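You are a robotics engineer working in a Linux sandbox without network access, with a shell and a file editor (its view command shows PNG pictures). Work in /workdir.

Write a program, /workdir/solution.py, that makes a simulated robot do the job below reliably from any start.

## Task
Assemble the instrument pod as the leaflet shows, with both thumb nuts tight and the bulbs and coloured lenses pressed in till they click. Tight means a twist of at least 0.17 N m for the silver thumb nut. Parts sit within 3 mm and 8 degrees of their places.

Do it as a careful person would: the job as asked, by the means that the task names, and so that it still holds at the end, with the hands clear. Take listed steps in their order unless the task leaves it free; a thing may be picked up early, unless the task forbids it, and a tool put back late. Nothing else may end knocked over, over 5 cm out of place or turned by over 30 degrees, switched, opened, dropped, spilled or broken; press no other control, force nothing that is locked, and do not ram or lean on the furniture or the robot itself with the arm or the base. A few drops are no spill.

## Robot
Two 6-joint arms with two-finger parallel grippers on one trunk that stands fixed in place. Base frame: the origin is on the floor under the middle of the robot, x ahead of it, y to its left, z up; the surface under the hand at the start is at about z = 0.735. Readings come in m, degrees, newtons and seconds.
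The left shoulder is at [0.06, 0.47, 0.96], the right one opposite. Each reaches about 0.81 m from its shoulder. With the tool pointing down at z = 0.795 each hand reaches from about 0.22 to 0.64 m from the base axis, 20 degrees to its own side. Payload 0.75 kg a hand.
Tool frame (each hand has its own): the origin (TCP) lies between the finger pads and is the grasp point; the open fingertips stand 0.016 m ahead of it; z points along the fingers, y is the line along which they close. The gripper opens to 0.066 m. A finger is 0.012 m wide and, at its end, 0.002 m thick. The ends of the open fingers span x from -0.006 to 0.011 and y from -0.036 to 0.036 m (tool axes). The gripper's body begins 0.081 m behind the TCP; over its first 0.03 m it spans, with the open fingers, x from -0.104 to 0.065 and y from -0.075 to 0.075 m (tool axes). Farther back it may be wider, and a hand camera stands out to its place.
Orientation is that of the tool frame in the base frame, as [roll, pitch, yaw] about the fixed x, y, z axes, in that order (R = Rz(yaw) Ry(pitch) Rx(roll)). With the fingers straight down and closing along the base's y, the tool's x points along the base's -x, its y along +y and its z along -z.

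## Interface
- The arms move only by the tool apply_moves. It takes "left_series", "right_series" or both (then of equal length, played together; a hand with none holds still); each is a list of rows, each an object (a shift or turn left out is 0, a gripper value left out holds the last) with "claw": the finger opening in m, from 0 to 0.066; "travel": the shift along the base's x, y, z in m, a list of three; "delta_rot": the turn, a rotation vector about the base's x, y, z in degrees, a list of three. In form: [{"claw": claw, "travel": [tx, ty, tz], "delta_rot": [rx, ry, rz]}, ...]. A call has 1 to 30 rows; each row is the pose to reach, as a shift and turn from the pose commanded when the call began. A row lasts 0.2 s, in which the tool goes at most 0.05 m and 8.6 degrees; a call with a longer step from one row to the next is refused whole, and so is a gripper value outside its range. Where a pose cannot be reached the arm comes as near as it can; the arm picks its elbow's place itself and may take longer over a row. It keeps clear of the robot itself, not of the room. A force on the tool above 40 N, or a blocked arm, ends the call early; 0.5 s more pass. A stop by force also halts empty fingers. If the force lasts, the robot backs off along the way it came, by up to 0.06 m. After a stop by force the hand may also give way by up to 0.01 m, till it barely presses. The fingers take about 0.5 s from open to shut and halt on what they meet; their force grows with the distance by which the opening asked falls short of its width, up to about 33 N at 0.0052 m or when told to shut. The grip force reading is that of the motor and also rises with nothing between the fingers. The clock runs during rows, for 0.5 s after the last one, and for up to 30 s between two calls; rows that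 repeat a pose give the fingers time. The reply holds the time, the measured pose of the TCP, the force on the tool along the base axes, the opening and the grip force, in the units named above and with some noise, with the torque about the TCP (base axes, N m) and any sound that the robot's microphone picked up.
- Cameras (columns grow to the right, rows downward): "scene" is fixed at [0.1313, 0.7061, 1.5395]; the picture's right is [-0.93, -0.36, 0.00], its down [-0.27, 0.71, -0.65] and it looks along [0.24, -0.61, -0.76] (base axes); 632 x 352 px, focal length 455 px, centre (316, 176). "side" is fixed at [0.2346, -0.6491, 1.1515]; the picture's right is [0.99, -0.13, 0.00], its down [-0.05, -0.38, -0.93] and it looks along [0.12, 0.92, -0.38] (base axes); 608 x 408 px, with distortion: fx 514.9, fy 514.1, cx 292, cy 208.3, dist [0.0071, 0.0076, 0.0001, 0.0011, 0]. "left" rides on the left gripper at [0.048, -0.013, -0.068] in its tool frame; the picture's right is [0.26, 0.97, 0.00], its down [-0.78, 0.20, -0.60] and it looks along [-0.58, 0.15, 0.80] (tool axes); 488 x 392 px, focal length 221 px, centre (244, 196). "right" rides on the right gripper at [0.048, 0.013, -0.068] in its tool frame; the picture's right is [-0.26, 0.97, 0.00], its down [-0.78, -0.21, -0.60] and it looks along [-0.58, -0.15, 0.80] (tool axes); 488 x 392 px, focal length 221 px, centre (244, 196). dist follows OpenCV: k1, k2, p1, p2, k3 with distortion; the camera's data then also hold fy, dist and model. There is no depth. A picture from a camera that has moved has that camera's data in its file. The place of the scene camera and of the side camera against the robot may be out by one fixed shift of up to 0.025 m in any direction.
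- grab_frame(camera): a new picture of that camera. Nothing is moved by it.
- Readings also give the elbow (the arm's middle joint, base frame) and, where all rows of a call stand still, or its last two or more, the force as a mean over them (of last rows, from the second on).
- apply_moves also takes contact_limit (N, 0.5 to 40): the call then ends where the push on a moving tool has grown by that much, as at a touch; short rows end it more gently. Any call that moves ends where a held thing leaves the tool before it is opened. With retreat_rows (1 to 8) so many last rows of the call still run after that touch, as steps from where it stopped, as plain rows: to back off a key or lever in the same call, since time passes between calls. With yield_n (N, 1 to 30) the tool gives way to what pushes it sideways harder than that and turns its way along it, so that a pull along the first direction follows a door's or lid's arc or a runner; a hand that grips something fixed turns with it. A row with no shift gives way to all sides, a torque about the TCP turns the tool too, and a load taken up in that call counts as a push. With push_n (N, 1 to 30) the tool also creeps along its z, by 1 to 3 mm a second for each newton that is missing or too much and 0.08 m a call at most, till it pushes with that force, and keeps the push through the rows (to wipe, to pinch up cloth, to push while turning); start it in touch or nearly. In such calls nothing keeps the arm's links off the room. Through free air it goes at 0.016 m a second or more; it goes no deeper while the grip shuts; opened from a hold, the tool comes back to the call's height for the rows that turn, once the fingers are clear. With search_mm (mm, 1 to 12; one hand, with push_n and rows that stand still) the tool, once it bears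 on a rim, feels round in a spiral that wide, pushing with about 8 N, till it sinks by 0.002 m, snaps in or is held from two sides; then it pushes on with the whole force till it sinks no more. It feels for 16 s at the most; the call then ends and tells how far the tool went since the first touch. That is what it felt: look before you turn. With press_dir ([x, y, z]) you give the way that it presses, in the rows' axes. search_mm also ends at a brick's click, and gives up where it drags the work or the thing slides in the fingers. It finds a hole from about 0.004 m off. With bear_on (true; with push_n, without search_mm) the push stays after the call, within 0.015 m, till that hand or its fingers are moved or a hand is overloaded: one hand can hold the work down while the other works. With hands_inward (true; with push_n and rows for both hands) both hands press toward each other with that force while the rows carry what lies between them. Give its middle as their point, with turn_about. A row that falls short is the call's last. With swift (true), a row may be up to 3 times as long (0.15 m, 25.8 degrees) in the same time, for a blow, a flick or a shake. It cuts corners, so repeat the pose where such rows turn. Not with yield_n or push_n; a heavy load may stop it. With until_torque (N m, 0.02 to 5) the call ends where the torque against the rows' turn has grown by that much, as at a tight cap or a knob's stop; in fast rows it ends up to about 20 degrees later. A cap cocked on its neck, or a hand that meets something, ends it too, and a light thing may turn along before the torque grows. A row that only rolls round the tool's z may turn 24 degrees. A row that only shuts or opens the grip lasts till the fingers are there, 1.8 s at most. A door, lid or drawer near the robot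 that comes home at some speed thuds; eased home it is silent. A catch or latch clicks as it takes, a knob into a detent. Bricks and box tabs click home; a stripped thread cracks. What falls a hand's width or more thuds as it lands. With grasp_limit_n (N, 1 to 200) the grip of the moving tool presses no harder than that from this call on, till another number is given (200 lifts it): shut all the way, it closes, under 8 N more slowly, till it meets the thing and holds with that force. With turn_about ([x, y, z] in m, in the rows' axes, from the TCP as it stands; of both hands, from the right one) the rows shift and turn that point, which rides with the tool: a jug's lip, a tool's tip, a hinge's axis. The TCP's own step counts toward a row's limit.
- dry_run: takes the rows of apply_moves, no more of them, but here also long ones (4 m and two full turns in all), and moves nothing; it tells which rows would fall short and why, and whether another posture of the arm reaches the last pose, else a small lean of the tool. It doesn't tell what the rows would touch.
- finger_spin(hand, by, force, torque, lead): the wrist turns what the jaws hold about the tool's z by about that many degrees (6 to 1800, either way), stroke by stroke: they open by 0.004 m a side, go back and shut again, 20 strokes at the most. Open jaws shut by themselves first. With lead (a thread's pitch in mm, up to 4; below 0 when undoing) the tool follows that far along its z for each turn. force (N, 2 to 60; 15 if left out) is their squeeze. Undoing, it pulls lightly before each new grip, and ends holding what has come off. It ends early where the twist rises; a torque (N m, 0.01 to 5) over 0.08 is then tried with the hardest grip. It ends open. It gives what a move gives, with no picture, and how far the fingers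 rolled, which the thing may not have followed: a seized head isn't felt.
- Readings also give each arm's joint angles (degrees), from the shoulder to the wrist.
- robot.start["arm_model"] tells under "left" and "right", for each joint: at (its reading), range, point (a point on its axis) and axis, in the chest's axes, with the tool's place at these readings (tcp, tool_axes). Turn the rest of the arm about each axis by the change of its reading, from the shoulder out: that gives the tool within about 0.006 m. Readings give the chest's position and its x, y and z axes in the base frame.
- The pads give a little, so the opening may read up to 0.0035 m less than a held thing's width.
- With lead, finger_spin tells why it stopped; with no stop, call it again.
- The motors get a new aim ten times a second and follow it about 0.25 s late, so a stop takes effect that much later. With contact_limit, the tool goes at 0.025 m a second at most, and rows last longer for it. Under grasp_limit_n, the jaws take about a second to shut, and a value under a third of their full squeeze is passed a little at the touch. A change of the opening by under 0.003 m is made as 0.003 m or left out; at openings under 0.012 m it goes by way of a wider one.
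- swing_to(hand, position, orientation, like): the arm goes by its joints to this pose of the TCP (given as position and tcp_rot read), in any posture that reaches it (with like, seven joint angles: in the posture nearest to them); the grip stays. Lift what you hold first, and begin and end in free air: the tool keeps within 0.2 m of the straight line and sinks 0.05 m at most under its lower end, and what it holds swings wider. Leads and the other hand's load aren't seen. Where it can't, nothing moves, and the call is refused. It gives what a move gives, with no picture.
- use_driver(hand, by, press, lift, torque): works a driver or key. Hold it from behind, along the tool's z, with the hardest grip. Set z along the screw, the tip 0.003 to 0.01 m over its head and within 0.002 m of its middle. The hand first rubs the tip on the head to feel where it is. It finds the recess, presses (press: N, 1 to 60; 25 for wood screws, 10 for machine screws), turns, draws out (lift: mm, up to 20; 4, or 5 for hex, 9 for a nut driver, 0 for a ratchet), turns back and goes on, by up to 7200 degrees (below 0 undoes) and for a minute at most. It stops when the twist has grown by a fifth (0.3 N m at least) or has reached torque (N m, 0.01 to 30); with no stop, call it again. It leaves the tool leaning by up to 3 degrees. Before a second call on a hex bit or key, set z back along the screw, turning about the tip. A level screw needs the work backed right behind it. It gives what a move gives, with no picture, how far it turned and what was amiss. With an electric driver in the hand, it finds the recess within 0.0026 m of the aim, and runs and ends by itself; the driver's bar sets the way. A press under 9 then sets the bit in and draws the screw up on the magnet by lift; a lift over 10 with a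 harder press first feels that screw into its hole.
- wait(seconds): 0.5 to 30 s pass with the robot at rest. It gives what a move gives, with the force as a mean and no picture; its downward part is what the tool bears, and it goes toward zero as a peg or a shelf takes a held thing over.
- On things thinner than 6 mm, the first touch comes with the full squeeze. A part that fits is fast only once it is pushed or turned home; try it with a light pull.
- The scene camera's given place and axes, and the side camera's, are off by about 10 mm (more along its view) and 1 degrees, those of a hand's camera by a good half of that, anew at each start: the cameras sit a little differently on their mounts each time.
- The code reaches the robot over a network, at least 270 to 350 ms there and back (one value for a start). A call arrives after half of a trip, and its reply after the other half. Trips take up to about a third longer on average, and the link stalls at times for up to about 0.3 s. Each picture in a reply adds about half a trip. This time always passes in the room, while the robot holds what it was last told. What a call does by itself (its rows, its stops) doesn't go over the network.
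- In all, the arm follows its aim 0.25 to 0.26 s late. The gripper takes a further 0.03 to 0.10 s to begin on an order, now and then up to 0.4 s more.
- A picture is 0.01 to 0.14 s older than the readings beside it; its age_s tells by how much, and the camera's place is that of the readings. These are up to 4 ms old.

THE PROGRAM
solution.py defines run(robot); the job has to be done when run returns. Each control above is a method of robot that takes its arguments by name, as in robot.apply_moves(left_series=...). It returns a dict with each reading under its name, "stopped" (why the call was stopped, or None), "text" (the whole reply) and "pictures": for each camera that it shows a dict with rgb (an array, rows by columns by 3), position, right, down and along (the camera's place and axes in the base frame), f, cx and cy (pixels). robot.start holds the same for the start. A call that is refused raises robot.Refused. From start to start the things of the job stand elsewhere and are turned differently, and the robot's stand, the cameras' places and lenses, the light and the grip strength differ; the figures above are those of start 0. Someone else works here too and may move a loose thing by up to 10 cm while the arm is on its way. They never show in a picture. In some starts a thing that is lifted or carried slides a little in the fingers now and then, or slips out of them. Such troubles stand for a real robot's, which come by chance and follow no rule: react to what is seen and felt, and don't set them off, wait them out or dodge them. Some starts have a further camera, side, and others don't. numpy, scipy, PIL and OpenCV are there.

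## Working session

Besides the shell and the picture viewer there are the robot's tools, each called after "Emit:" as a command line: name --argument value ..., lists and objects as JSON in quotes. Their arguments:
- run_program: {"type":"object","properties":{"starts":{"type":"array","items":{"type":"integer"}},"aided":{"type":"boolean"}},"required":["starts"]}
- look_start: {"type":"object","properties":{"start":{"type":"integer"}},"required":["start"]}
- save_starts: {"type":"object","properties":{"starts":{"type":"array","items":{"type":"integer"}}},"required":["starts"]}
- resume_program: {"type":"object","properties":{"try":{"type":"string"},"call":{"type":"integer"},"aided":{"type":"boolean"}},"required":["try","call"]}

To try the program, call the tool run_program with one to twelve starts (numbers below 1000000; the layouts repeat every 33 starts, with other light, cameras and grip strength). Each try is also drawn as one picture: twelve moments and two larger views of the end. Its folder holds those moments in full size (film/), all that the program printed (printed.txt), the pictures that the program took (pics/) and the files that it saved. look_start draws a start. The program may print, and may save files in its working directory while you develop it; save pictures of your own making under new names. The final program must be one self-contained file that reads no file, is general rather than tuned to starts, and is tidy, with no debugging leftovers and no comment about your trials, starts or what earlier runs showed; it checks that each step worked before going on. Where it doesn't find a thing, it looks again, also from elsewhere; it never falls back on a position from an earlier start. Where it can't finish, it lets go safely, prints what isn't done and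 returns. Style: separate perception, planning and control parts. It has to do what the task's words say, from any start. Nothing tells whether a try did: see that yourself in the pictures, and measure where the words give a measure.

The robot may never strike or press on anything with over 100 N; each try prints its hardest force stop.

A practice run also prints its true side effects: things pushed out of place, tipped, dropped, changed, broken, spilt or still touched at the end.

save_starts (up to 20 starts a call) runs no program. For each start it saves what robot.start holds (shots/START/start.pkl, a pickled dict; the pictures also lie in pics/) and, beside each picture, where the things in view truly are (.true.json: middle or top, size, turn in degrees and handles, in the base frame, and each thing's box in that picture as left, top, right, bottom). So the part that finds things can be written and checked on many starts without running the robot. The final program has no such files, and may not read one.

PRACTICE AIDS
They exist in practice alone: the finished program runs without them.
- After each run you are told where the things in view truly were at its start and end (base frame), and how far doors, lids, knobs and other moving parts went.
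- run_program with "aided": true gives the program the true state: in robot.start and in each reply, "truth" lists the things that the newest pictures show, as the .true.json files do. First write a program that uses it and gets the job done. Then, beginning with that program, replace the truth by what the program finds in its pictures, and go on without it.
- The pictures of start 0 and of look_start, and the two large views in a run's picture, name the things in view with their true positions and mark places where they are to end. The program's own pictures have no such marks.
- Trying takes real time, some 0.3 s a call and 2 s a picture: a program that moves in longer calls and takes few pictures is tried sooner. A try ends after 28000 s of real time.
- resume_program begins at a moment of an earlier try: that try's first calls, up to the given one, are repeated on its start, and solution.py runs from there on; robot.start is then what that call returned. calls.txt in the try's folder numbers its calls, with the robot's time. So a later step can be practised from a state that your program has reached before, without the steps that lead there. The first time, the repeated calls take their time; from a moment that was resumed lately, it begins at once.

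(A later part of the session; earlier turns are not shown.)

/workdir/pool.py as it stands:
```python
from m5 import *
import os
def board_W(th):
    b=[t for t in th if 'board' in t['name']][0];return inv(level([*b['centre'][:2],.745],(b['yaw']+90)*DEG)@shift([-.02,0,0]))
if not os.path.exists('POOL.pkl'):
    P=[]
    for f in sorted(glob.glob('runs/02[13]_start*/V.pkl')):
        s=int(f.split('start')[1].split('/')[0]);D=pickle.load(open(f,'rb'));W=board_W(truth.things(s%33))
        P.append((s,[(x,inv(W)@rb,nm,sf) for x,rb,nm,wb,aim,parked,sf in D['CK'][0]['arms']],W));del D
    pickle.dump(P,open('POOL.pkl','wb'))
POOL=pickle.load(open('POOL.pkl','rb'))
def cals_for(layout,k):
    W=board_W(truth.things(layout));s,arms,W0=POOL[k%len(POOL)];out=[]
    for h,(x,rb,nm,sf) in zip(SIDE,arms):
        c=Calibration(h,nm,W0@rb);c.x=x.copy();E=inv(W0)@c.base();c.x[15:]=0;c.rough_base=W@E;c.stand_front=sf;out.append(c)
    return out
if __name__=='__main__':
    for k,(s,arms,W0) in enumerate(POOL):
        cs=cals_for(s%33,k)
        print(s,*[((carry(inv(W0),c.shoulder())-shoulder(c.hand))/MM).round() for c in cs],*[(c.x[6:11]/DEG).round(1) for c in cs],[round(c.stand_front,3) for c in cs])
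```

```bash
cd /workdir; cat src/e_parts.py
```

```text
# ======================================================================================
# Perception: the loose parts. A part's frame has its origin at the end that goes in first and its
# z along its axis; a gauge's x points to its key.
# ======================================================================================

WOOD = np.array([170.0, 138, 98])


def excess(rgb, channel):
    """How far one colour channel stands above the two others."""
    return (rgb[..., channel] - np.delete(rgb, channel, -1).max(-1)) / (rgb[..., channel] + 20)


def neutral(rgb):
    return ramp(abs(warmth(rgb) - 0.045), 0.16, 0.09) * ramp(excess(rgb, 1), 0.15, 0.05)


TINTS = {
    "red": lambda rgb: ramp(excess(rgb, 0), 0.33, 0.48),
    "green": lambda rgb: ramp(excess(rgb, 1), 0.12, 0.28),
    "blue": lambda rgb: ramp(excess(rgb, 2), 0.22, 0.33),
    "brass": lambda rgb: ramp((rgb[..., 1] - rgb[..., 2]) / (rgb[..., 1] + 20), 0.32, 0.45),
    "teal": lambda rgb: (ramp((rgb[..., 1] - rgb[..., 0]) / (rgb[..., 1] + 20), 0.27, 0.4)
                         * ramp(excess(rgb, 2), 0.14, 0.07)),
    "grey": lambda rgb: neutral(rgb) * ramp(rgb @ LIGHT, 30, 70),
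    "pale": lambda rgb: neutral(rgb) * ramp(rgb.min(-1), 95, 135),
    "black": lambda rgb: ramp(rgb.max(-1), 105, 80) * ramp(abs(warmth(rgb)), 0.2, 0.12),
}


@dataclass
class Solid:
    """A convex piece of a part."""
    corners: np.ndarray
    tint: str = None
    planes: np.ndarray = None

    def __post_init__(self):
        if self.planes is None:
            self.planes = faces(self.corners)

    def moved(self, T):
        return Solid(carry(T, self.corners), self.tint, self.planes @ inv(T))

    def hides(self, points, eye):
        """Whether the solid lies between each point and the eye."""
        height = points @ self.planes[:, :3].T + self.planes[:, 3] + 0.05 * MM
        rate = (eye - points) @ self.planes[:, :3].T
        t = -height / np.where(abs(rate) < 1e-9, 1e-9, rate)
        return np.where(rate < 0, t, 0).max(1) < np.where(rate >= 0, t, 1).min(1)

    def skin(self, step):
        """Points spread over the surface."""
        points = []
        for a, b, c in self.corners[ConvexHull(self.corners).simplices]:
            n = int(max(np.linalg.norm(b - a), np.linalg.norm(c - a), np.linalg.norm(c - b)) / step * 1.5) + 1
            u, v = np.triu_indices(n + 1)
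            points.append(a + np.outer(u / n, b - a) + np.outer((v - u) / n, c - a))
        points = np.vstack(points)
        return points[np.unique(np.round(points / step), axis=0, return_index=True)[1]]


def slab(tint, *layers):
    """A solid from outlines (mm), each given with its height."""
    return Solid(np.vstack([np.c_[outline[0], np.full(len(outline[0]), z)] for z, outline in layers]) * MM, tint)


def lathe(tint, *profile):
    """A round solid from its profile of (height, radius) in mm."""
    return slab(tint, *((z, circle(0, 0, r * 1.003, 32)) for z, r in profile))


def finger_solids(opening):
    return [Solid(corners) for corners in finger_corners(opening)]


def unscreened(view, edges, screens):
    for screen in screens:
        edges = edges.only(~screen.hides(edges.points, view.eye))
    return edges


def outline_edges(view, solid, others, alike, reach):
    """A solid's outline as the camera sees it past the others, and not against those that look alike.

    Its contrast is taken from the picture.
    """
    ring = cv2.convexHull(view.project(solid.corners).astype(np.float32), returnPoints=False)[:, 0]
    corners = solid.corners[np.r_[ring, ring[0]]]
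    run = np.r_[0, np.linalg.norm(np.diff(view.project(corners), axis=0), axis=1).cumsum()]
    at = np.linspace(0, run[-1], int(np.clip(run[-1] / 2, 12, 70)), endpoint=False) + 1e-3
    k = np.clip(np.searchsorted(run, at) - 1, 0, len(ring) - 1)
    along = corners[k + 1] - corners[k]
    points = corners[k] + along * ((at - run[k]) / np.maximum(run[k + 1] - run[k], 1e-6))[:, None]
    normals = unit(np.cross(along, view.eye - points))
    depth = ((points - solid.corners.mean(0)) * normals).sum(1, keepdims=True)
    normals *= np.sign(depth)
    aside = (reach + 1) * view.local(points)[:, 2:] / view.focal
    within, beyond = points - normals * np.minimum(aside, abs(depth)), points + normals * aside
    inner, outer = view.colours(view.project(np.array([within, beyond])))
    hue = unit(inner + outer)
    mix = unit(inner - outer - 0.6 * hue * ((inner - outer) * hue).sum(1, keepdims=True))
    clear = np.ones(len(at), bool)
    for other in alike:
        clear &= ~other.hides(2 * (points + 0.5 * MM * normals) - view.eye, view.eye)
    return unscreened(view, Edges(points, unit(along), normals, mix, np.zeros(len(at))).only(clear), others)


@dataclass(eq=False)
class Kind:
    """What a part looks like: its solids, the tint by which it is spotted, and the marks on its top and bottom."""
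    name: str
    tint: str
    solids: list
    marks: Edges = None
    under_marks: Edges = None
    needle: tuple = None
    outlined: bool = True
    banded: bool = False

    def __post_init__(self):
        self.corners = np.vstack([s.corners for s in self.solids])
        self.skin = np.vstack([s.skin(3.5 * MM) for s in self.solids])
        self.hull = np.vstack([self.corners[::2], self.skin[::1 + len(self.skin) // 60]])
        self.height = self.corners[:, 2].max()
        self.radius = max(s.corners[:, 1].max() for s in self.solids)
        self.middle = self.height / 2 * Z
        self.keyed = self.needle is not None or not self.outlined
        self.lying = shift(self.radius * Z) @ turn(1, np.pi / 2) @ shift(-self.middle)

    @cached_property
    def probes(self):
        """A few points just under the surface of each solid."""
        step = max(self.radius, self.height / 2) / 3
        return [(s.tint, s.skin(step) - 0.6 * MM * unit(s.skin(step) - s.corners.mean(0))) for s in self.solids]

    def edges(self, view, pose, reach, screens=()):
        solids, parts = [s.moved(pose) for s in self.solids] if self.outlined else [], []
        for solid in solids:
            others = [s for s in solids if s is not solid]
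            parts.append(outline_edges(view, solid, [*others, *screens], [] if self.banded else others, reach))
        for marks, up in ((self.marks, pose[:3, 2]), (self.under_marks, -pose[:3, 2])):
            if marks:
                marks = marks.moved(pose)
                rays = unit(view.eye - marks.points)
                plain = (rays @ up > 0.3) & ((marks.facing <= 0) | ((rays * marks.normals).sum(1) > 0.3))
                parts.append(unscreened(view, marks.only(plain), screens))
        return joined(parts)

    def fit(self, views, pose, prior, reaches=(4, 3, 2, 2), screens=()):
        """Fits the part's edges to pictures. A round part keeps the spin it was given."""
        fit = fit_shape(views, lambda view, T, reach: self.edges(view, T, reach, screens), pose, prior, reaches,
                        self.middle)
        if not self.keyed:
            fit.pose = fit.pose @ turn(2, -yaw_of(inv(pose) @ fit.pose))
        return fit


def lens_kind(tint):
    return Kind(tint + " lens", tint, [lathe(tint, (0, 3.2), (1.5, 4.25), (7, 4.25)),
                                       lathe(tint, (7, 6.3), (14.5, 6.05), (16.7, 5.2), (17.8, 3.3))])


def gauge_kind(name, body, angle, length):
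    needle = joined([line_edges((3, 0.6 * side, DIAL), (length, 0.6 * side, DIAL), side * Y, RED, length)
                     for side in (1, -1)])
    solids = [lathe("grey", (0, body), (28.8, body)), lathe("grey", (28.8, body + 2), (31.1, body + 2)),
              lathe("pale", (31.1, body - 2.9), (34.8, body - 2.9)),
              Solid(box_corners((body - 1, body + 4.3), (-3, 3), (5.5, 13.5)), "black")]
    hub = flat_edges(circle(0, 0, 1.9, 10), DIAL + 0.5, -LIGHT)
    return Kind(name, "pale", solids, needle.moved(turn(2, angle)) + hub, needle=(angle, length))


DIAL = 33.8
BULB = Kind("bulb", "pale", [lathe("brass", (0, 2.3), (2, 3.7), (7.5, 3.75)), lathe("grey", (7.5, 6), (15.6, 6)),
                             lathe("pale", (16.4, 5), (23.5, 5), (26.7, 2.8))], banded=True)
LENSES = {tint: lens_kind(tint) for tint in COLLARS}
NUT = Kind("thumb nut", "pale", [lathe("grey", (0, 8.7), (2.2, 8.7)), lathe("grey", (2.2, 12), (11.9, 12))],
           flat_edges(circle(0, 0, 12, 30), 11.9, LIGHT, 1) + flat_edges(circle(0, 0, 3.1, 20), 11.9, -LIGHT),
           flat_edges(circle(0, 0, 3.1, 20), 0, -LIGHT))
GAUGES = (gauge_kind("speedometer", 26.9, 125 * DEG, 19), gauge_kind("fuel gauge", 17.8, 60 * DEG, 11))
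FASCIA = Kind("fascia", "teal", [slab("teal", *((z, rounded_box(*POD_OUTLINE, 8)) for z in (0, FASCIA_TOP))),
                                 slab("black", *((z, rounded_box(*BAR, 4, 20)) for z in (FASCIA_TOP, BAR_TOP)))],
              FASCIA_EDGES, outlined=False)


@dataclass(eq=False)
class Part:
    """A part, its pose, whether it rests level, and its pose in the pod's frame once it has been fitted."""
    kind: Kind
    pose: np.ndarray
    steady: bool = True
    seat: np.ndarray = None

    @property
    def middle(self):
        return carry(self.pose, self.kind.middle)

    @property
    def solids(self):
        return [s.moved(self.pose) for s in self.kind.solids]


# ======================================================================================
# Perception: finding the parts
# ======================================================================================

WORK_AREA = Grid((-0.21, 0.245), (-0.43, 0.43), 0.002)


def masked(view, solids):
    hidden = view.hidden | silhouette(view, [solid.corners for solid in solids], 1)
    return View(view.rgb, view.focal, view.centre, view.pose, hidden)


def spots(views, kind, count):
    """The likeliest places of a kind of part: where its tint stands out from what is around."""
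    large = kind.radius > 0.015
    image = mosaic(views, WORK_AREA, 0.028 if large else 0.003, lambda rgb: TINTS[kind.tint](rgb)[..., None])[..., 0]
    width = (0.55 * kind.radius if large else 0.005) / WORK_AREA.step
    score = cv2.GaussianBlur(image, (0, 0), width) - cv2.GaussianBlur(image, (0, 0), 2.5 * width)
    found = []
    while len(found) < count and score.max() > 0.05:
        row, column = np.unravel_index(score.argmax(), score.shape)
        cv2.circle(score, (int(column), int(row)), int(3.5 * width), 0, -1)
        found.append(np.r_[WORK_AREA.place(row, column), 0])
    return found


def best_views(views, point, count):
    """The views that show a place most sharply and in full."""
    ring = point + np.c_[circle(0, 0, 0.015, 8)[0], np.zeros(8)]
    rays = np.array([v.eye - point for v in views])
    merit = [v.sees(ring).mean() ** 3 for v in views] * np.maximum(unit(rays)[:, 2] - 0.4, 0) / (rays ** 2).sum(1)
    return [views[k] for k in np.argsort(-merit)[:count] if merit[k] > 0.1 * merit.max()]


def attitudes(kind):
    """The turns in which a part may lie, their tilts, and whether each is one in which it rests on a level top."""
    if kind.keyed:
        resting, leaning = (0, 90), (9, 17, 25)
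    elif kind is NUT:
        resting, leaning = (0, 90, 180), (25, 50, 68, 112, 130, 155)
    else:
        resting, leaning = (0, 90, 180), (65, 115)
    tilts, yaws = np.array([(tilt, yaw) for tilt in resting + leaning
                            for yaw in (range(0, 360, 15 if tilt == 90 else 30) if tilt % 180 else [0])]).T
    return turn(2, yaws * DEG) @ turn(1, tilts * DEG), tilts, np.isin(tilts, resting)


def tint_share(views, kind, poses):
    """For each pose, how much of the part falls on the right tints in the pictures."""
    totals, counts = np.zeros((2, len(kind.probes), len(poses)))
    for total, count, (tint, probes) in zip(totals, counts, kind.probes):
        points = placed(poses, probes)
        for view in views:
            seen = view.sees(points)
            total += (TINTS[tint](view.colours(view.project(points))) * seen).sum(1)
            count += 0.7 * seen.sum(1) + 0.3 * len(probes)
    return totals.sum(0) / counts.sum(0) * (1 if kind.keyed else ramp((totals / counts).min(0), -0.2, 0.3))


def isolation(views, kind, pose):
    """How little of the part's tint there is right around it in the pictures."""
    shares = []
    for view in views:
        inner, outer = (silhouette(view, [carry(pose, kind.corners)], grow) for grow in (2, 6))
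        around = view.rgb[outer & ~inner & ~view.hidden]
        shares.append(TINTS[kind.tint](around).mean() if len(around) else 0)
    return ramp(np.mean(shares), 0.75, 0.1)


def needle_turn(views, kind, pose):
    """How far a gauge is turned about its axis from the given pose, by its red needle."""
    angle, length = kind.needle
    turns = np.arange(-180, 180, 2) * DEG
    rays = turn(2, angle + turns)[:, None, :3, 0] * np.linspace(3, length, 12)[:, None] + DIAL * Z
    points = carry(pose, rays * MM)
    redness = sum((v.colours(v.project(points)) @ RED) * v.sees(points) for v in views)
    return turns[gaussian_filter1d(np.sort(redness)[:, :8].mean(1), 1, mode="wrap").argmax()]


def settled(kind, poses, floor):
    """The poses raised or lowered until the part just touches the floor."""
    points = placed(poses, kind.hull)
    return shift((floor(points) - points[..., 2]).max(1, keepdims=True) * Z) @ poses


def over_step(kind, poses, floor):
    """Whether the floor under a part has a step on which it could lean."""
    return np.ptp(floor(placed(poses, kind.hull)), axis=-1) > 2 * MM


def resting_prior(steady):
    return spread([4 * MM, 4 * MM, (0.1 if steady else 4) * MM], np.array([0.5, 0.5, 15]) * DEG if steady else 15 * DEG)


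@dataclass
class Sighting:
    pose: np.ndarray
    steady: bool
    score: float


def refine(views, kind, pose, steady):
    """Fits a resting part's edges from a pose that is nearly right, and scores the result from 0 to 1."""
    if kind is FASCIA:
        fit = kind.fit(views, pose, resting_prior(steady), (10, 7, 5, 3, 2, 2))
        return Sighting(fit.pose, steady, fit.share - 0.05 * (not steady))
    fit = kind.fit(views, pose, resting_prior(steady), (6, 4, 3, 2, 2))
    if kind.needle:
        fit = kind.fit(views, fit.pose @ turn(2, needle_turn(views, kind, fit.pose)), resting_prior(steady))
    score = np.sqrt(fit.share * tint_share(views, kind, fit.pose[None])[0]) * isolation(views, kind, fit.pose)
    return Sighting(fit.pose, steady, score - (0 if steady else 0.04 if kind.keyed or kind is NUT else 0.12))


def recognise(views, kind, spot, floor, tries=4):
    """The pose near a spot in which a part best explains the pictures. It leans only where the floor has a step."""
    turns, tilts, steady = attitudes(kind)
    poses = shift(spot) @ turns @ shift(-kind.middle)
    for step in (max(4 * MM, kind.radius / 4), 1.5 * MM):
        moves = shift([(x, y, 0) for x in np.arange(-2, 3) * step for y in np.arange(-2, 3) * step])
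        tried = settled(kind, (moves[None] @ poses[:, None]).reshape(-1, 4, 4), floor)
        shares = tint_share(views, kind, tried).reshape(len(poses), -1)
        poses = tried.reshape(len(poses), -1, 4, 4)[np.arange(len(poses)), shares.argmax(1)]
    possible = (shares.max(1) > 0.3) & (steady | over_step(kind, poses, floor))
    promise, found = shares.max(1) - 0.04 * ~steady + (kind is NUT) * (tilts % 180 == 0), []
    while len(found) < tries and possible.any():
        k = np.where(possible, promise, -np.inf).argmax()
        found.append(refine(views, kind, poses[k], steady[k]))
        alike = turns[:, :3, 2] @ turns[k, :3, 2] > np.cos((7 if kind.keyed else 35) * DEG)
        possible &= ~alike | (steady != steady[k])
        promise -= (0.1 if kind.keyed else 0.02) * (tilts == tilts[k])
    return max(found, key=lambda s: s.score, default=Sighting(poses[0], True, 0))


def find_fascia(views):
    def pattern(p):
        d = box_distance(p, *POD_OUTLINE)
        holes = [np.hypot(p[..., 0], p[..., 1] - y * MM) < r * MM for y, r in FASCIA_HOLES]
        plate = (d < 0) & ~np.any([*holes, box_distance(p, *BAR) < 0], 0)
        return np.where(plate, 1.0, -1.0 * (d < 12))

    grid = Grid(WORK_AREA.x, WORK_AREA.y, 0.003)
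    image = mosaic(views, grid, FASCIA_TOP * MM, lambda rgb: 2 * TINTS["teal"](rgb)[..., None] - 1)[..., 0]
    _, pose = best_placement(image, grid, pattern, 0.135, np.arange(0, 360, 4) * DEG)
    views = best_views(views, pose[:3, 3], 4) or views
    return max((refine(views, FASCIA, pose @ turn(2, yaw), steady) for yaw in (0, np.pi) for steady in (True, False)),
               key=lambda s: s.score)


def find_again(views, part, floor):
    """The best sighting of a part about where it was believed to be."""
    kind, rest = part.kind, settled(part.kind, part.pose[None], floor)
    found = [find_fascia(views) if kind is FASCIA else recognise(views, kind, part.middle, floor, 6)]
    if part.steady:
        found.append(refine(views, kind, rest[0], True))
    if over_step(kind, rest, floor)[0]:
        found.append(refine(views, kind, part.pose, False))
    return max(found, key=lambda s: s.score)


def rough_pod(views, covered, yaw=0):
    """The pod's pose to within a few millimetres and near a yaw, by its dark back or by the fascia that covers it."""
    if covered:
        tint, height = "teal", COVER * MM
    else:
        tint, height = "black", 0.01
    grid = Grid((-0.16, 0.18), (-0.26, 0.26), 0.003)
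    image = mosaic(views, grid, height, lambda rgb: 2 * TINTS[tint](rgb)[..., None] - 1)[..., 0]

    def pattern(p):
        d = box_distance(p, *POD_OUTLINE)
        return np.where(d < 0, 1.0, -1.5 * (d < 15))

    return best_placement(image, grid, pattern, 0.135, yaw + np.arange(-90, 90, 3) * DEG)[1]


def find_parts(views, kind, count, floor):
    """Up to count parts of a kind, the surest first."""
    if kind is FASCIA:
        found = [find_fascia(views)]
    else:
        close = [(spot, best_views(views, spot, 3)) for spot in spots(views, kind, count + 5)]
        found = [recognise(near, kind, spot, floor, 4 if kind is NUT else 2) for spot, near in close if near]
    parts = []
    for sighting in sorted(found, key=lambda s: -s.score):
        part = Part(kind, sighting.pose, sighting.steady)
        if sighting.score > 0.45 and all(np.linalg.norm(part.middle - p.middle) > 1.6 * kind.radius for p in parts):
            parts.append(part)
    return parts[:count]


class Scene:
    """What is known of the pod and the parts."""
    POD_BOX = slab("black", *((z, rounded_box(*POD_OUTLINE, 8)) for z in (0, POD_RIM)))

    def __init__(self):
        self.pod = self.pod_as_seen = np.eye(4)
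        self.parts = []

    def fitted(self, *kinds):
        return [p for p in self.parts if p.seat is not None and (not kinds or p.kind in kinds)]

    def loose(self, *kinds):
        return [p for p in self.parts if p.seat is None and (not kinds or p.kind in kinds)]

    def floor_for(self, part=None):
        """A function that gives the height at which a part would come to rest over some points."""
        tops = [(shift(np.array([x, y, 0]) * MM), (0, 0, *RACK_HALF), 10) for x, y, _ in RACKS]
        tops.append((self.pod, POD_OUTLINE, POD_FLOOR))
        for other in (p for p in self.parts if p is not part):
            if other.kind is FASCIA:
                tops += [(other.pose, POD_OUTLINE, FASCIA_TOP), (other.pose, BAR, BAR_TOP)]
            elif other.kind in GAUGES and other.seat is not None:
                tops.append((other.pose, (0, 0, *[other.kind.radius / MM] * 3), other.kind.height / MM))

        def floor(points):
            height = floor_height(points)
            for pose, outline, top in tops:
                over = box_distance(carry(inv(pose), points), *outline) < -1
                height = np.where(over, np.maximum(height, pose[2, 3] + top * MM), height)
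            return height

        return floor

    def pod_edges(self, view, pose, _=None):
        """The edges of the pod, or of the fascia on it, that the fitted parts don't hide from a camera."""
        covers = self.fitted(FASCIA)
        edges = FASCIA_EDGES.moved(covers[0].seat) if covers else POD_EDGES
        screens = [s.moved(pose @ p.seat) for p in self.fitted(*((NUT, *LENSES.values()) if covers else ()))
                   for s in p.kind.solids]
        return unscreened(view, from_above(view, edges.moved(pose)), screens)

    def dials_in_place(self, view):
        """Checks the pod's place by the gauges' dials, all that shows of it through the holes of a held fascia."""
        if not self.fitted(*GAUGES):
            return True
        dials = joined([(p.kind.marks + flat_edges(circle(0, 0, p.kind.radius / MM - 5.2, 40), DIAL + 0.7, LIGHT))
                        .moved(p.seat) for p in self.fitted(*GAUGES)])
        fit = fit_shape([view], rigid(dials), self.pod, spread([5 * MM, 5 * MM, 0.3 * MM], 0.2 * DEG), (9, 6, 4, 3, 2))
        return fit.expected < 20 or (fit.share > 0.45 and np.linalg.norm(gap(self.pod, fit.pose)[:2]) < 6 * MM)

    def guess_pod(self, views):
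        return rough_pod(views, self.fitted(FASCIA), yaw_of(self.pod))

    def fit_pod(self, views, guess):
        prior = spread([5 * MM, 5 * MM, MM], [0.3 * DEG, 0.3 * DEG, 3 * DEG])
        return fit_shape(views, self.pod_edges, guess, prior, (12, 8, 6, 4, 3, 2, 2))

    def adopt(self, fit):
        """Takes the pod's pose from a fit, if that is good. As seen, it carries the errors of the arm that saw it."""
        if fit.share < 0.55 or fit.good < 30:
            return False
        self.pod, self.pod_as_seen = level([*fit.pose[:2, 3], 0], yaw_of(fit.pose)), fit.pose
        for part in self.fitted():
            part.pose = self.pod @ part.seat
        return True

    def see_pod(self, views, guess=None):
        """Updates the pod's pose if the pictures show it."""
        return self.adopt(self.fit_pod(views, self.pod if guess is None else guess))

    def glimpse_pod(self, view, enough=0.55):
        """Updates the pod's pose from a picture that may show little of it. False if the pod is not where it was."""
        if view.sees(self.pod_edges(view, self.pod).points).sum() < 60:
            return True
        fit = self.fit_pod([view], self.pod)
        return self.adopt(fit) or fit.share >= enough

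    def take_stock(self, views, wanted, inside_pod=False):
        """Finds loose parts until there are as many of each kind as wanted, if the pictures show them."""
        known = [s for p in self.parts if not (inside_pod and p.kind is FASCIA) for s in p.solids]
        views = [masked(v, known + ([] if inside_pod else [self.POD_BOX.moved(self.pod)])) for v in views]
        for kind, count in wanted.items():
            missing = count - sum(p.kind is kind for p in self.parts)
            found = find_parts(views, kind, missing, self.floor_for()) if missing else []
            self.parts += found
            views = [masked(v, [s for p in found for s in p.solids]) for v in views] if found else views


def see_held(view, mount, held, grasped, opening):
    """Fits a held part's pose in the tool frame. It may have slid between the fingers, or more rarely turned.

    One picture tells little of a small part's distance, which therefore stays near that at which it was grasped.
    """
    view, fingers = View(view.rgb, view.focal, view.centre, mount), finger_solids(opening)
    kind, spin = held.kind, np.r_[0, 0, 0, held.pose[:3, 2]] * 2 * DEG

    def fit(slide, metres, degrees, reaches):
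        scatter = np.diag(np.r_[np.multiply(metres, MM), np.multiply(degrees, DEG)] ** 2) + np.outer(spin, spin)
        return kind.fit([view], shift(slide * MM) @ held.pose, np.linalg.inv(scatter), reaches, fingers)

    best = fit(0 * Z, (1.5, 0.5, 1), (0.3, 0.3, 0.3), (4, 3, 2, 2))
    if best.share < 0.8:
        far = (9, 7, 5, 4, 3, 2, 2)
        others = [(fit(slide, (4, 1, 4), (0.3, 0.3, 0.3), far), 0.08) for slide in (0 * Z, 4 * Z, 3 * X, -3 * X)]
        others.append((fit(0 * Z, (4, 1, 4), (3, 8, 3), far), 0.2))
        best = max((best, 0), *others, key=lambda option: option[0].share - option[1]
                   - 15 * np.linalg.norm(carry(option[0].pose, kind.middle) - held.middle))[0]
    middle = carry(best.pose, kind.middle)
    ray = unit(middle - view.eye)
    doubt = 1 / (1 + (kind.radius / 0.012) ** 2)
    best.pose = shift(doubt * ((carry(grasped, kind.middle) - middle) @ ray) * ray) @ best.pose
    return best


def see_nut(view, place):
    """Where a thumb nut is that stood upright at a place a moment ago, or None if the picture doesn't show it."""
    prior = spread([4 * MM, 4 * MM, 0.6 * MM], 0.3 * DEG)
    fit = max((NUT.fit([view], shift(place + np.r_[offset, 0] * MM), prior, (14, 9, 6, 4, 3, 2, 2))
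               for offset in [(0, 0), *circle(0, 0, 6, 6)[0]]), key=lambda fit: fit.share)
    return np.r_[fit.pose[:2, 3], place[2]] if fit.share > 0.48 else None


def hidden_by_hand(view, opening, held):
    """Mask of what the fingers and the held part hide from a camera that is posed in the tool frame."""
    mask = silhouette(view, [solid.corners for solid in held.solids] if held else [], 4)
    if held and held.kind is FASCIA:
        holes = [np.c_[circle(0, y, r - 2.5, 24)[0], np.full(24, FASCIA_TOP)] * MM for y, r in FASCIA_HOLES]
        mask &= ~silhouette(view, [carry(held.pose, hole) for hole in holes])
    return mask | silhouette(view, finger_corners(opening), 4)


def stands_at(view, kind, pose):
    """Whether a bulb or a lens shows its tint where the pose puts its head. Highlights may cover half of it."""
    ring = circle(0, 0, 3.5, 12)[0] * MM
    points = carry(pose, np.vstack([np.c_[ring, np.full(12, kind.height - drop * MM)] for drop in (2.5, 7)]))[None]
    return (TINTS[kind.tint](view.colours(view.project(points))) * view.sees(points)).mean() > 0.45
```

```bash
cd /workdir; ls runs/026_start162/pics | sed -n '1,2000p' | awk -F_ '$1>=1030' | grep png | head -40; cat mont.py; cat runs/026_start162/printed.txt; grep -n "" runs/026_start162/calls.txt | sed -n '990,1075p' | cut -c1-200
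```

```text
1036_left.png
1038_left.png
1041_right.png
1045_right.png
1051_right.png
1059_right.png
1061_right.png
1063_right.png
1065_right.png
1067_right.png
1069_right.png
1073_right.png
1077_right.png
1082_right.png
1086_right.png
1090_right.png
1094_right.png
1098_right.png
1103_right.png
1108_right.png
import sys
from PIL import Image, ImageDraw
def mont(files,out,cols=3,scale=1.0,crop=None):
    ims=[]
    for f in files:
        im=Image.open(f).convert('RGB')
        if crop: im=im.crop(crop)
        if scale!=1: im=im.resize((int(im.width*scale),int(im.height*scale)),Image.LANCZOS)
        ImageDraw.Draw(im).text((3,3),f.split('/')[-1],fill=(255,255,0))
        ims.append(im)
    w=max(i.width for i in ims);h=max(i.height for i in ims)
    W=Image.new('RGB',(w*min(cols,len(ims)),h*((len(ims)+cols-1)//cols)))
    for k,i in enumerate(ims): W.paste(i,((k%cols)*w,(k//cols)*h))
    W.save(out)
if __name__=='__main__':
    mont(sys.argv[4:],sys.argv[1],int(sys.argv[2]),float(sys.argv[3]))
A thumb nut is tight, with a twist of 0.33 N m read.
Trying again: the pod has moved
A thumb nut is tight, with a twist of 0.27 N m read.
Trying again: the fingers did not shut on the red lens as they should
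Trying again: the red lens was not where it had been
Trying again: no way was found to bring the red lens to its place
Trying again: no way was found to bring the red lens to its place
Trying again: no way was found to bring the red lens to its place
Trying again: no way was found to bring the red lens to its place
Stopped because no way was found to bring the red lens to its place. Not done: red lens.
990:990 1901.3 s swing_to
991:991 1901.7 s grab_frame
992:992 1903.7 s swing_to
993:993 1904.1 s grab_frame
994:994 1906.6 s swing_to
995:995 1907.0 s grab_frame
996:996 1909.0 s swing_to
997:997 1909.4 s grab_frame
998:998 1911.9 s swing_to
999:999 1912.4 s grab_frame
1000:1000 1917.9 s swing_to
1001:1001 1918.3 s grab_frame
1002:1002 1919.9 s swing_to
1003:1003 1922.0 s swing_to
1004:1004 1923.4 s swing_to
1005:1005 1923.8 s grab_frame
1006:1006 1931.2 s swing_to
1007:1007 1933.4 s swing_to
1008:1008 1934.7 s swing_to
1009:1009 1935.2 s grab_frame
1010:1010 1936.7 s swing_to
1011:1011 1938.9 s swing_to
1012:1012 1940.2 s swing_to
1013:1013 1940.6 s grab_frame
1014:1014 1947.8 s swing_to
1015:1015 1949.9 s swing_to
1016:1016 1951.2 s swing_to
1017:1017 1951.7 s grab_frame
1018:1018 1953.3 s swing_to
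1019:1019 1955.4 s swing_to
1020:1020 1956.7 s swing_to
1021:1021 1957.2 s grab_frame
1022:1022 1964.4 s swing_to
1023:1023 1966.4 s swing_to
1024:1024 1967.8 s swing_to
1025:1025 1968.1 s grab_frame
1026:1026 1969.7 s swing_to
1027:1027 1971.7 s swing_to
1028:1028 1973.1 s swing_to
1029:1029 1973.6 s grab_frame
1030:1030 1980.8 s swing_to
1031:1031 1982.7 s swing_to
1032:1032 1984.4 s swing_to
1033:1033 1985.7 s swing_to
1034:1034 1986.1 s grab_frame
1035:1035 1987.7 s swing_to
1036:1036 1989.5 s swing_to
1037:1037 1991.2 s swing_to
1038:1038 1992.6 s swing_to
1039:1039 1993.0 s grab_frame
1040:1040 1998.9 s swing_to
```

```bash
cd /workdir; P=runs/026_start162/pics; python3 mont.py v/a.png 3 1.0 $P/1041_right.png $P/1045_right.png $P/1051_right.png $P/1059_right.png $P/1061_right.png $P/1108_right.png; P=runs/026_start164/pics; ls $P | grep png | awk -F_ '$1>=1200 && $1<1260' | tr '\n' ' '; python3 mont.py v/b.png 3 1.0 $P/1205_right.png $P/1207_right.png $P/1214_right.png $P/1222_right.png $P/1224_right.png $P/1245_right.png; cat m20.py
```

```text
1205_right.png 1207_right.png 1214_right.png 1222_right.png 1224_right.png 1226_right.png 1228_right.png 1231_right.png 1233_right.png 1235_right.png 1239_right.png 1245_right.png 1247_right.png 1253_right.png 1255_right.png from pool import *
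import json
D=pickle.load(open('runs/018_start16/V.pkl','rb'));x,rb,nm=D['cal'][0];del D
cal=Calibration('left',nm,rb);cal.x=x
def raw(n):
    j=json.load(open(f'runs/024_start115/pics/{n:03d}_left.json'));rgb=np.array(Image.open(f'runs/024_start115/pics/{n:03d}_left.png').convert('RGB')).astype(np.float32)
    T=camera_pose(j)@inv(nm);best=None
    for b in (1,-1):
        q=inverse('left',T,b)
        v=View(rgb,j['f'],np.array([j['cx'],j['cy']])-.5,cal.mount());v.hidden=hidden_by_hand(v,.066,None);v.pose=cal.tool(q)@cal.mount()
        if np.isnan(q).any(): continue
        f,pod=fit_camera(v,np.eye(4),5*MM,(10,7,5,3,2,2))
        if best is None or f.share>best[0].share: best=(f,v,pod,b)
    f,v,pod,b=best;print(n,b,'%.2f'%f.share,gap(v.pose,f.pose)/U6,'pod',gap(np.eye(4),pod)/U6)
    return v
sc,_=scene_of(16);p=[p for p in sc.parts if p.kind is FASCIA][0]
V={n:raw(n) for n in (294,296,298,300,303,305,307,309,311,313,315,317)}
gain=WOOD/wood_colour(list(V.values()))
for v in V.values(): v.rgb=(v.rgb*gain).astype(np.float32)
print(gain, gap(np.eye(4),p.pose)/U6)
for a,b in ((298,300),(303,305),(307,309),(311,313),(315,317)):
    vs=[V[a],V[b]];s=find_again(vs,p,sc.floor_for(p));print(a,s.score,s.steady,gap(np.eye(4),s.pose)/U6)
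    for yaw in (0,np.pi):
        for st in (True,False):
            r=refine(vs,FASCIA,p.pose@turn(2,yaw),st);print('   ',yaw,st,'%.2f'%r.score,gap(np.eye(4),r.pose)/U6)
D=pickle.load(open('runs/018_start16/V.pkl','rb'));cals=[]
for h,(x,rb,nm) in zip(SIDE,D['cal']):
    c=Calibration(h,nm,rb);c.x=x;cals.append(c)
del D
for K,seat in seats()[:5]:
    q=[q for q in sc.parts if q.kind is K and q.seat is None][0];q.seat=seat;q.pose=seat
print(sc.see_pod([V[294],V[296]]),gap(np.eye(4),sc.pod)/U6)
p.pose=s.pose
for bias in ((0,0),(0,np.inf),(np.inf,0)):
    try:
        tr=plan_transfer(cals,p,sc.pod@seats()[5][1],obstacles_for(sc,p),([],[]),bias);print(tr.hand,tr.final,tr.cost,tl(tr.start@tr.grip.approach))
    except Failed: print('fail')
ob=np.vstack([obstacles_for(sc,p),carry(p.pose,FASCIA.skin)])
for h,c in enumerate(cals):
  for az,pitch in ((180,-30),(180,-37.5),(180,-45),(0,37.5),(0,45)):
    T=p.pose@grip_at((*BAR[:2],25),3,az,pitch)
    q=[c.joints(shift(z*Z)@T,b) for z in (0,APPROACH) for b in (1,-1)]
    print(h,az,pitch,postures(c,T[None],.032,APPROACH)[1],q[0]/DEG,clearance(shift(np.outer((0, 0.07, 0.15, 0.4, 1), APPROACH * Z))@T,.032,ob).min(1)/MM)
print(JOINT_LIMITS/DEG)
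```

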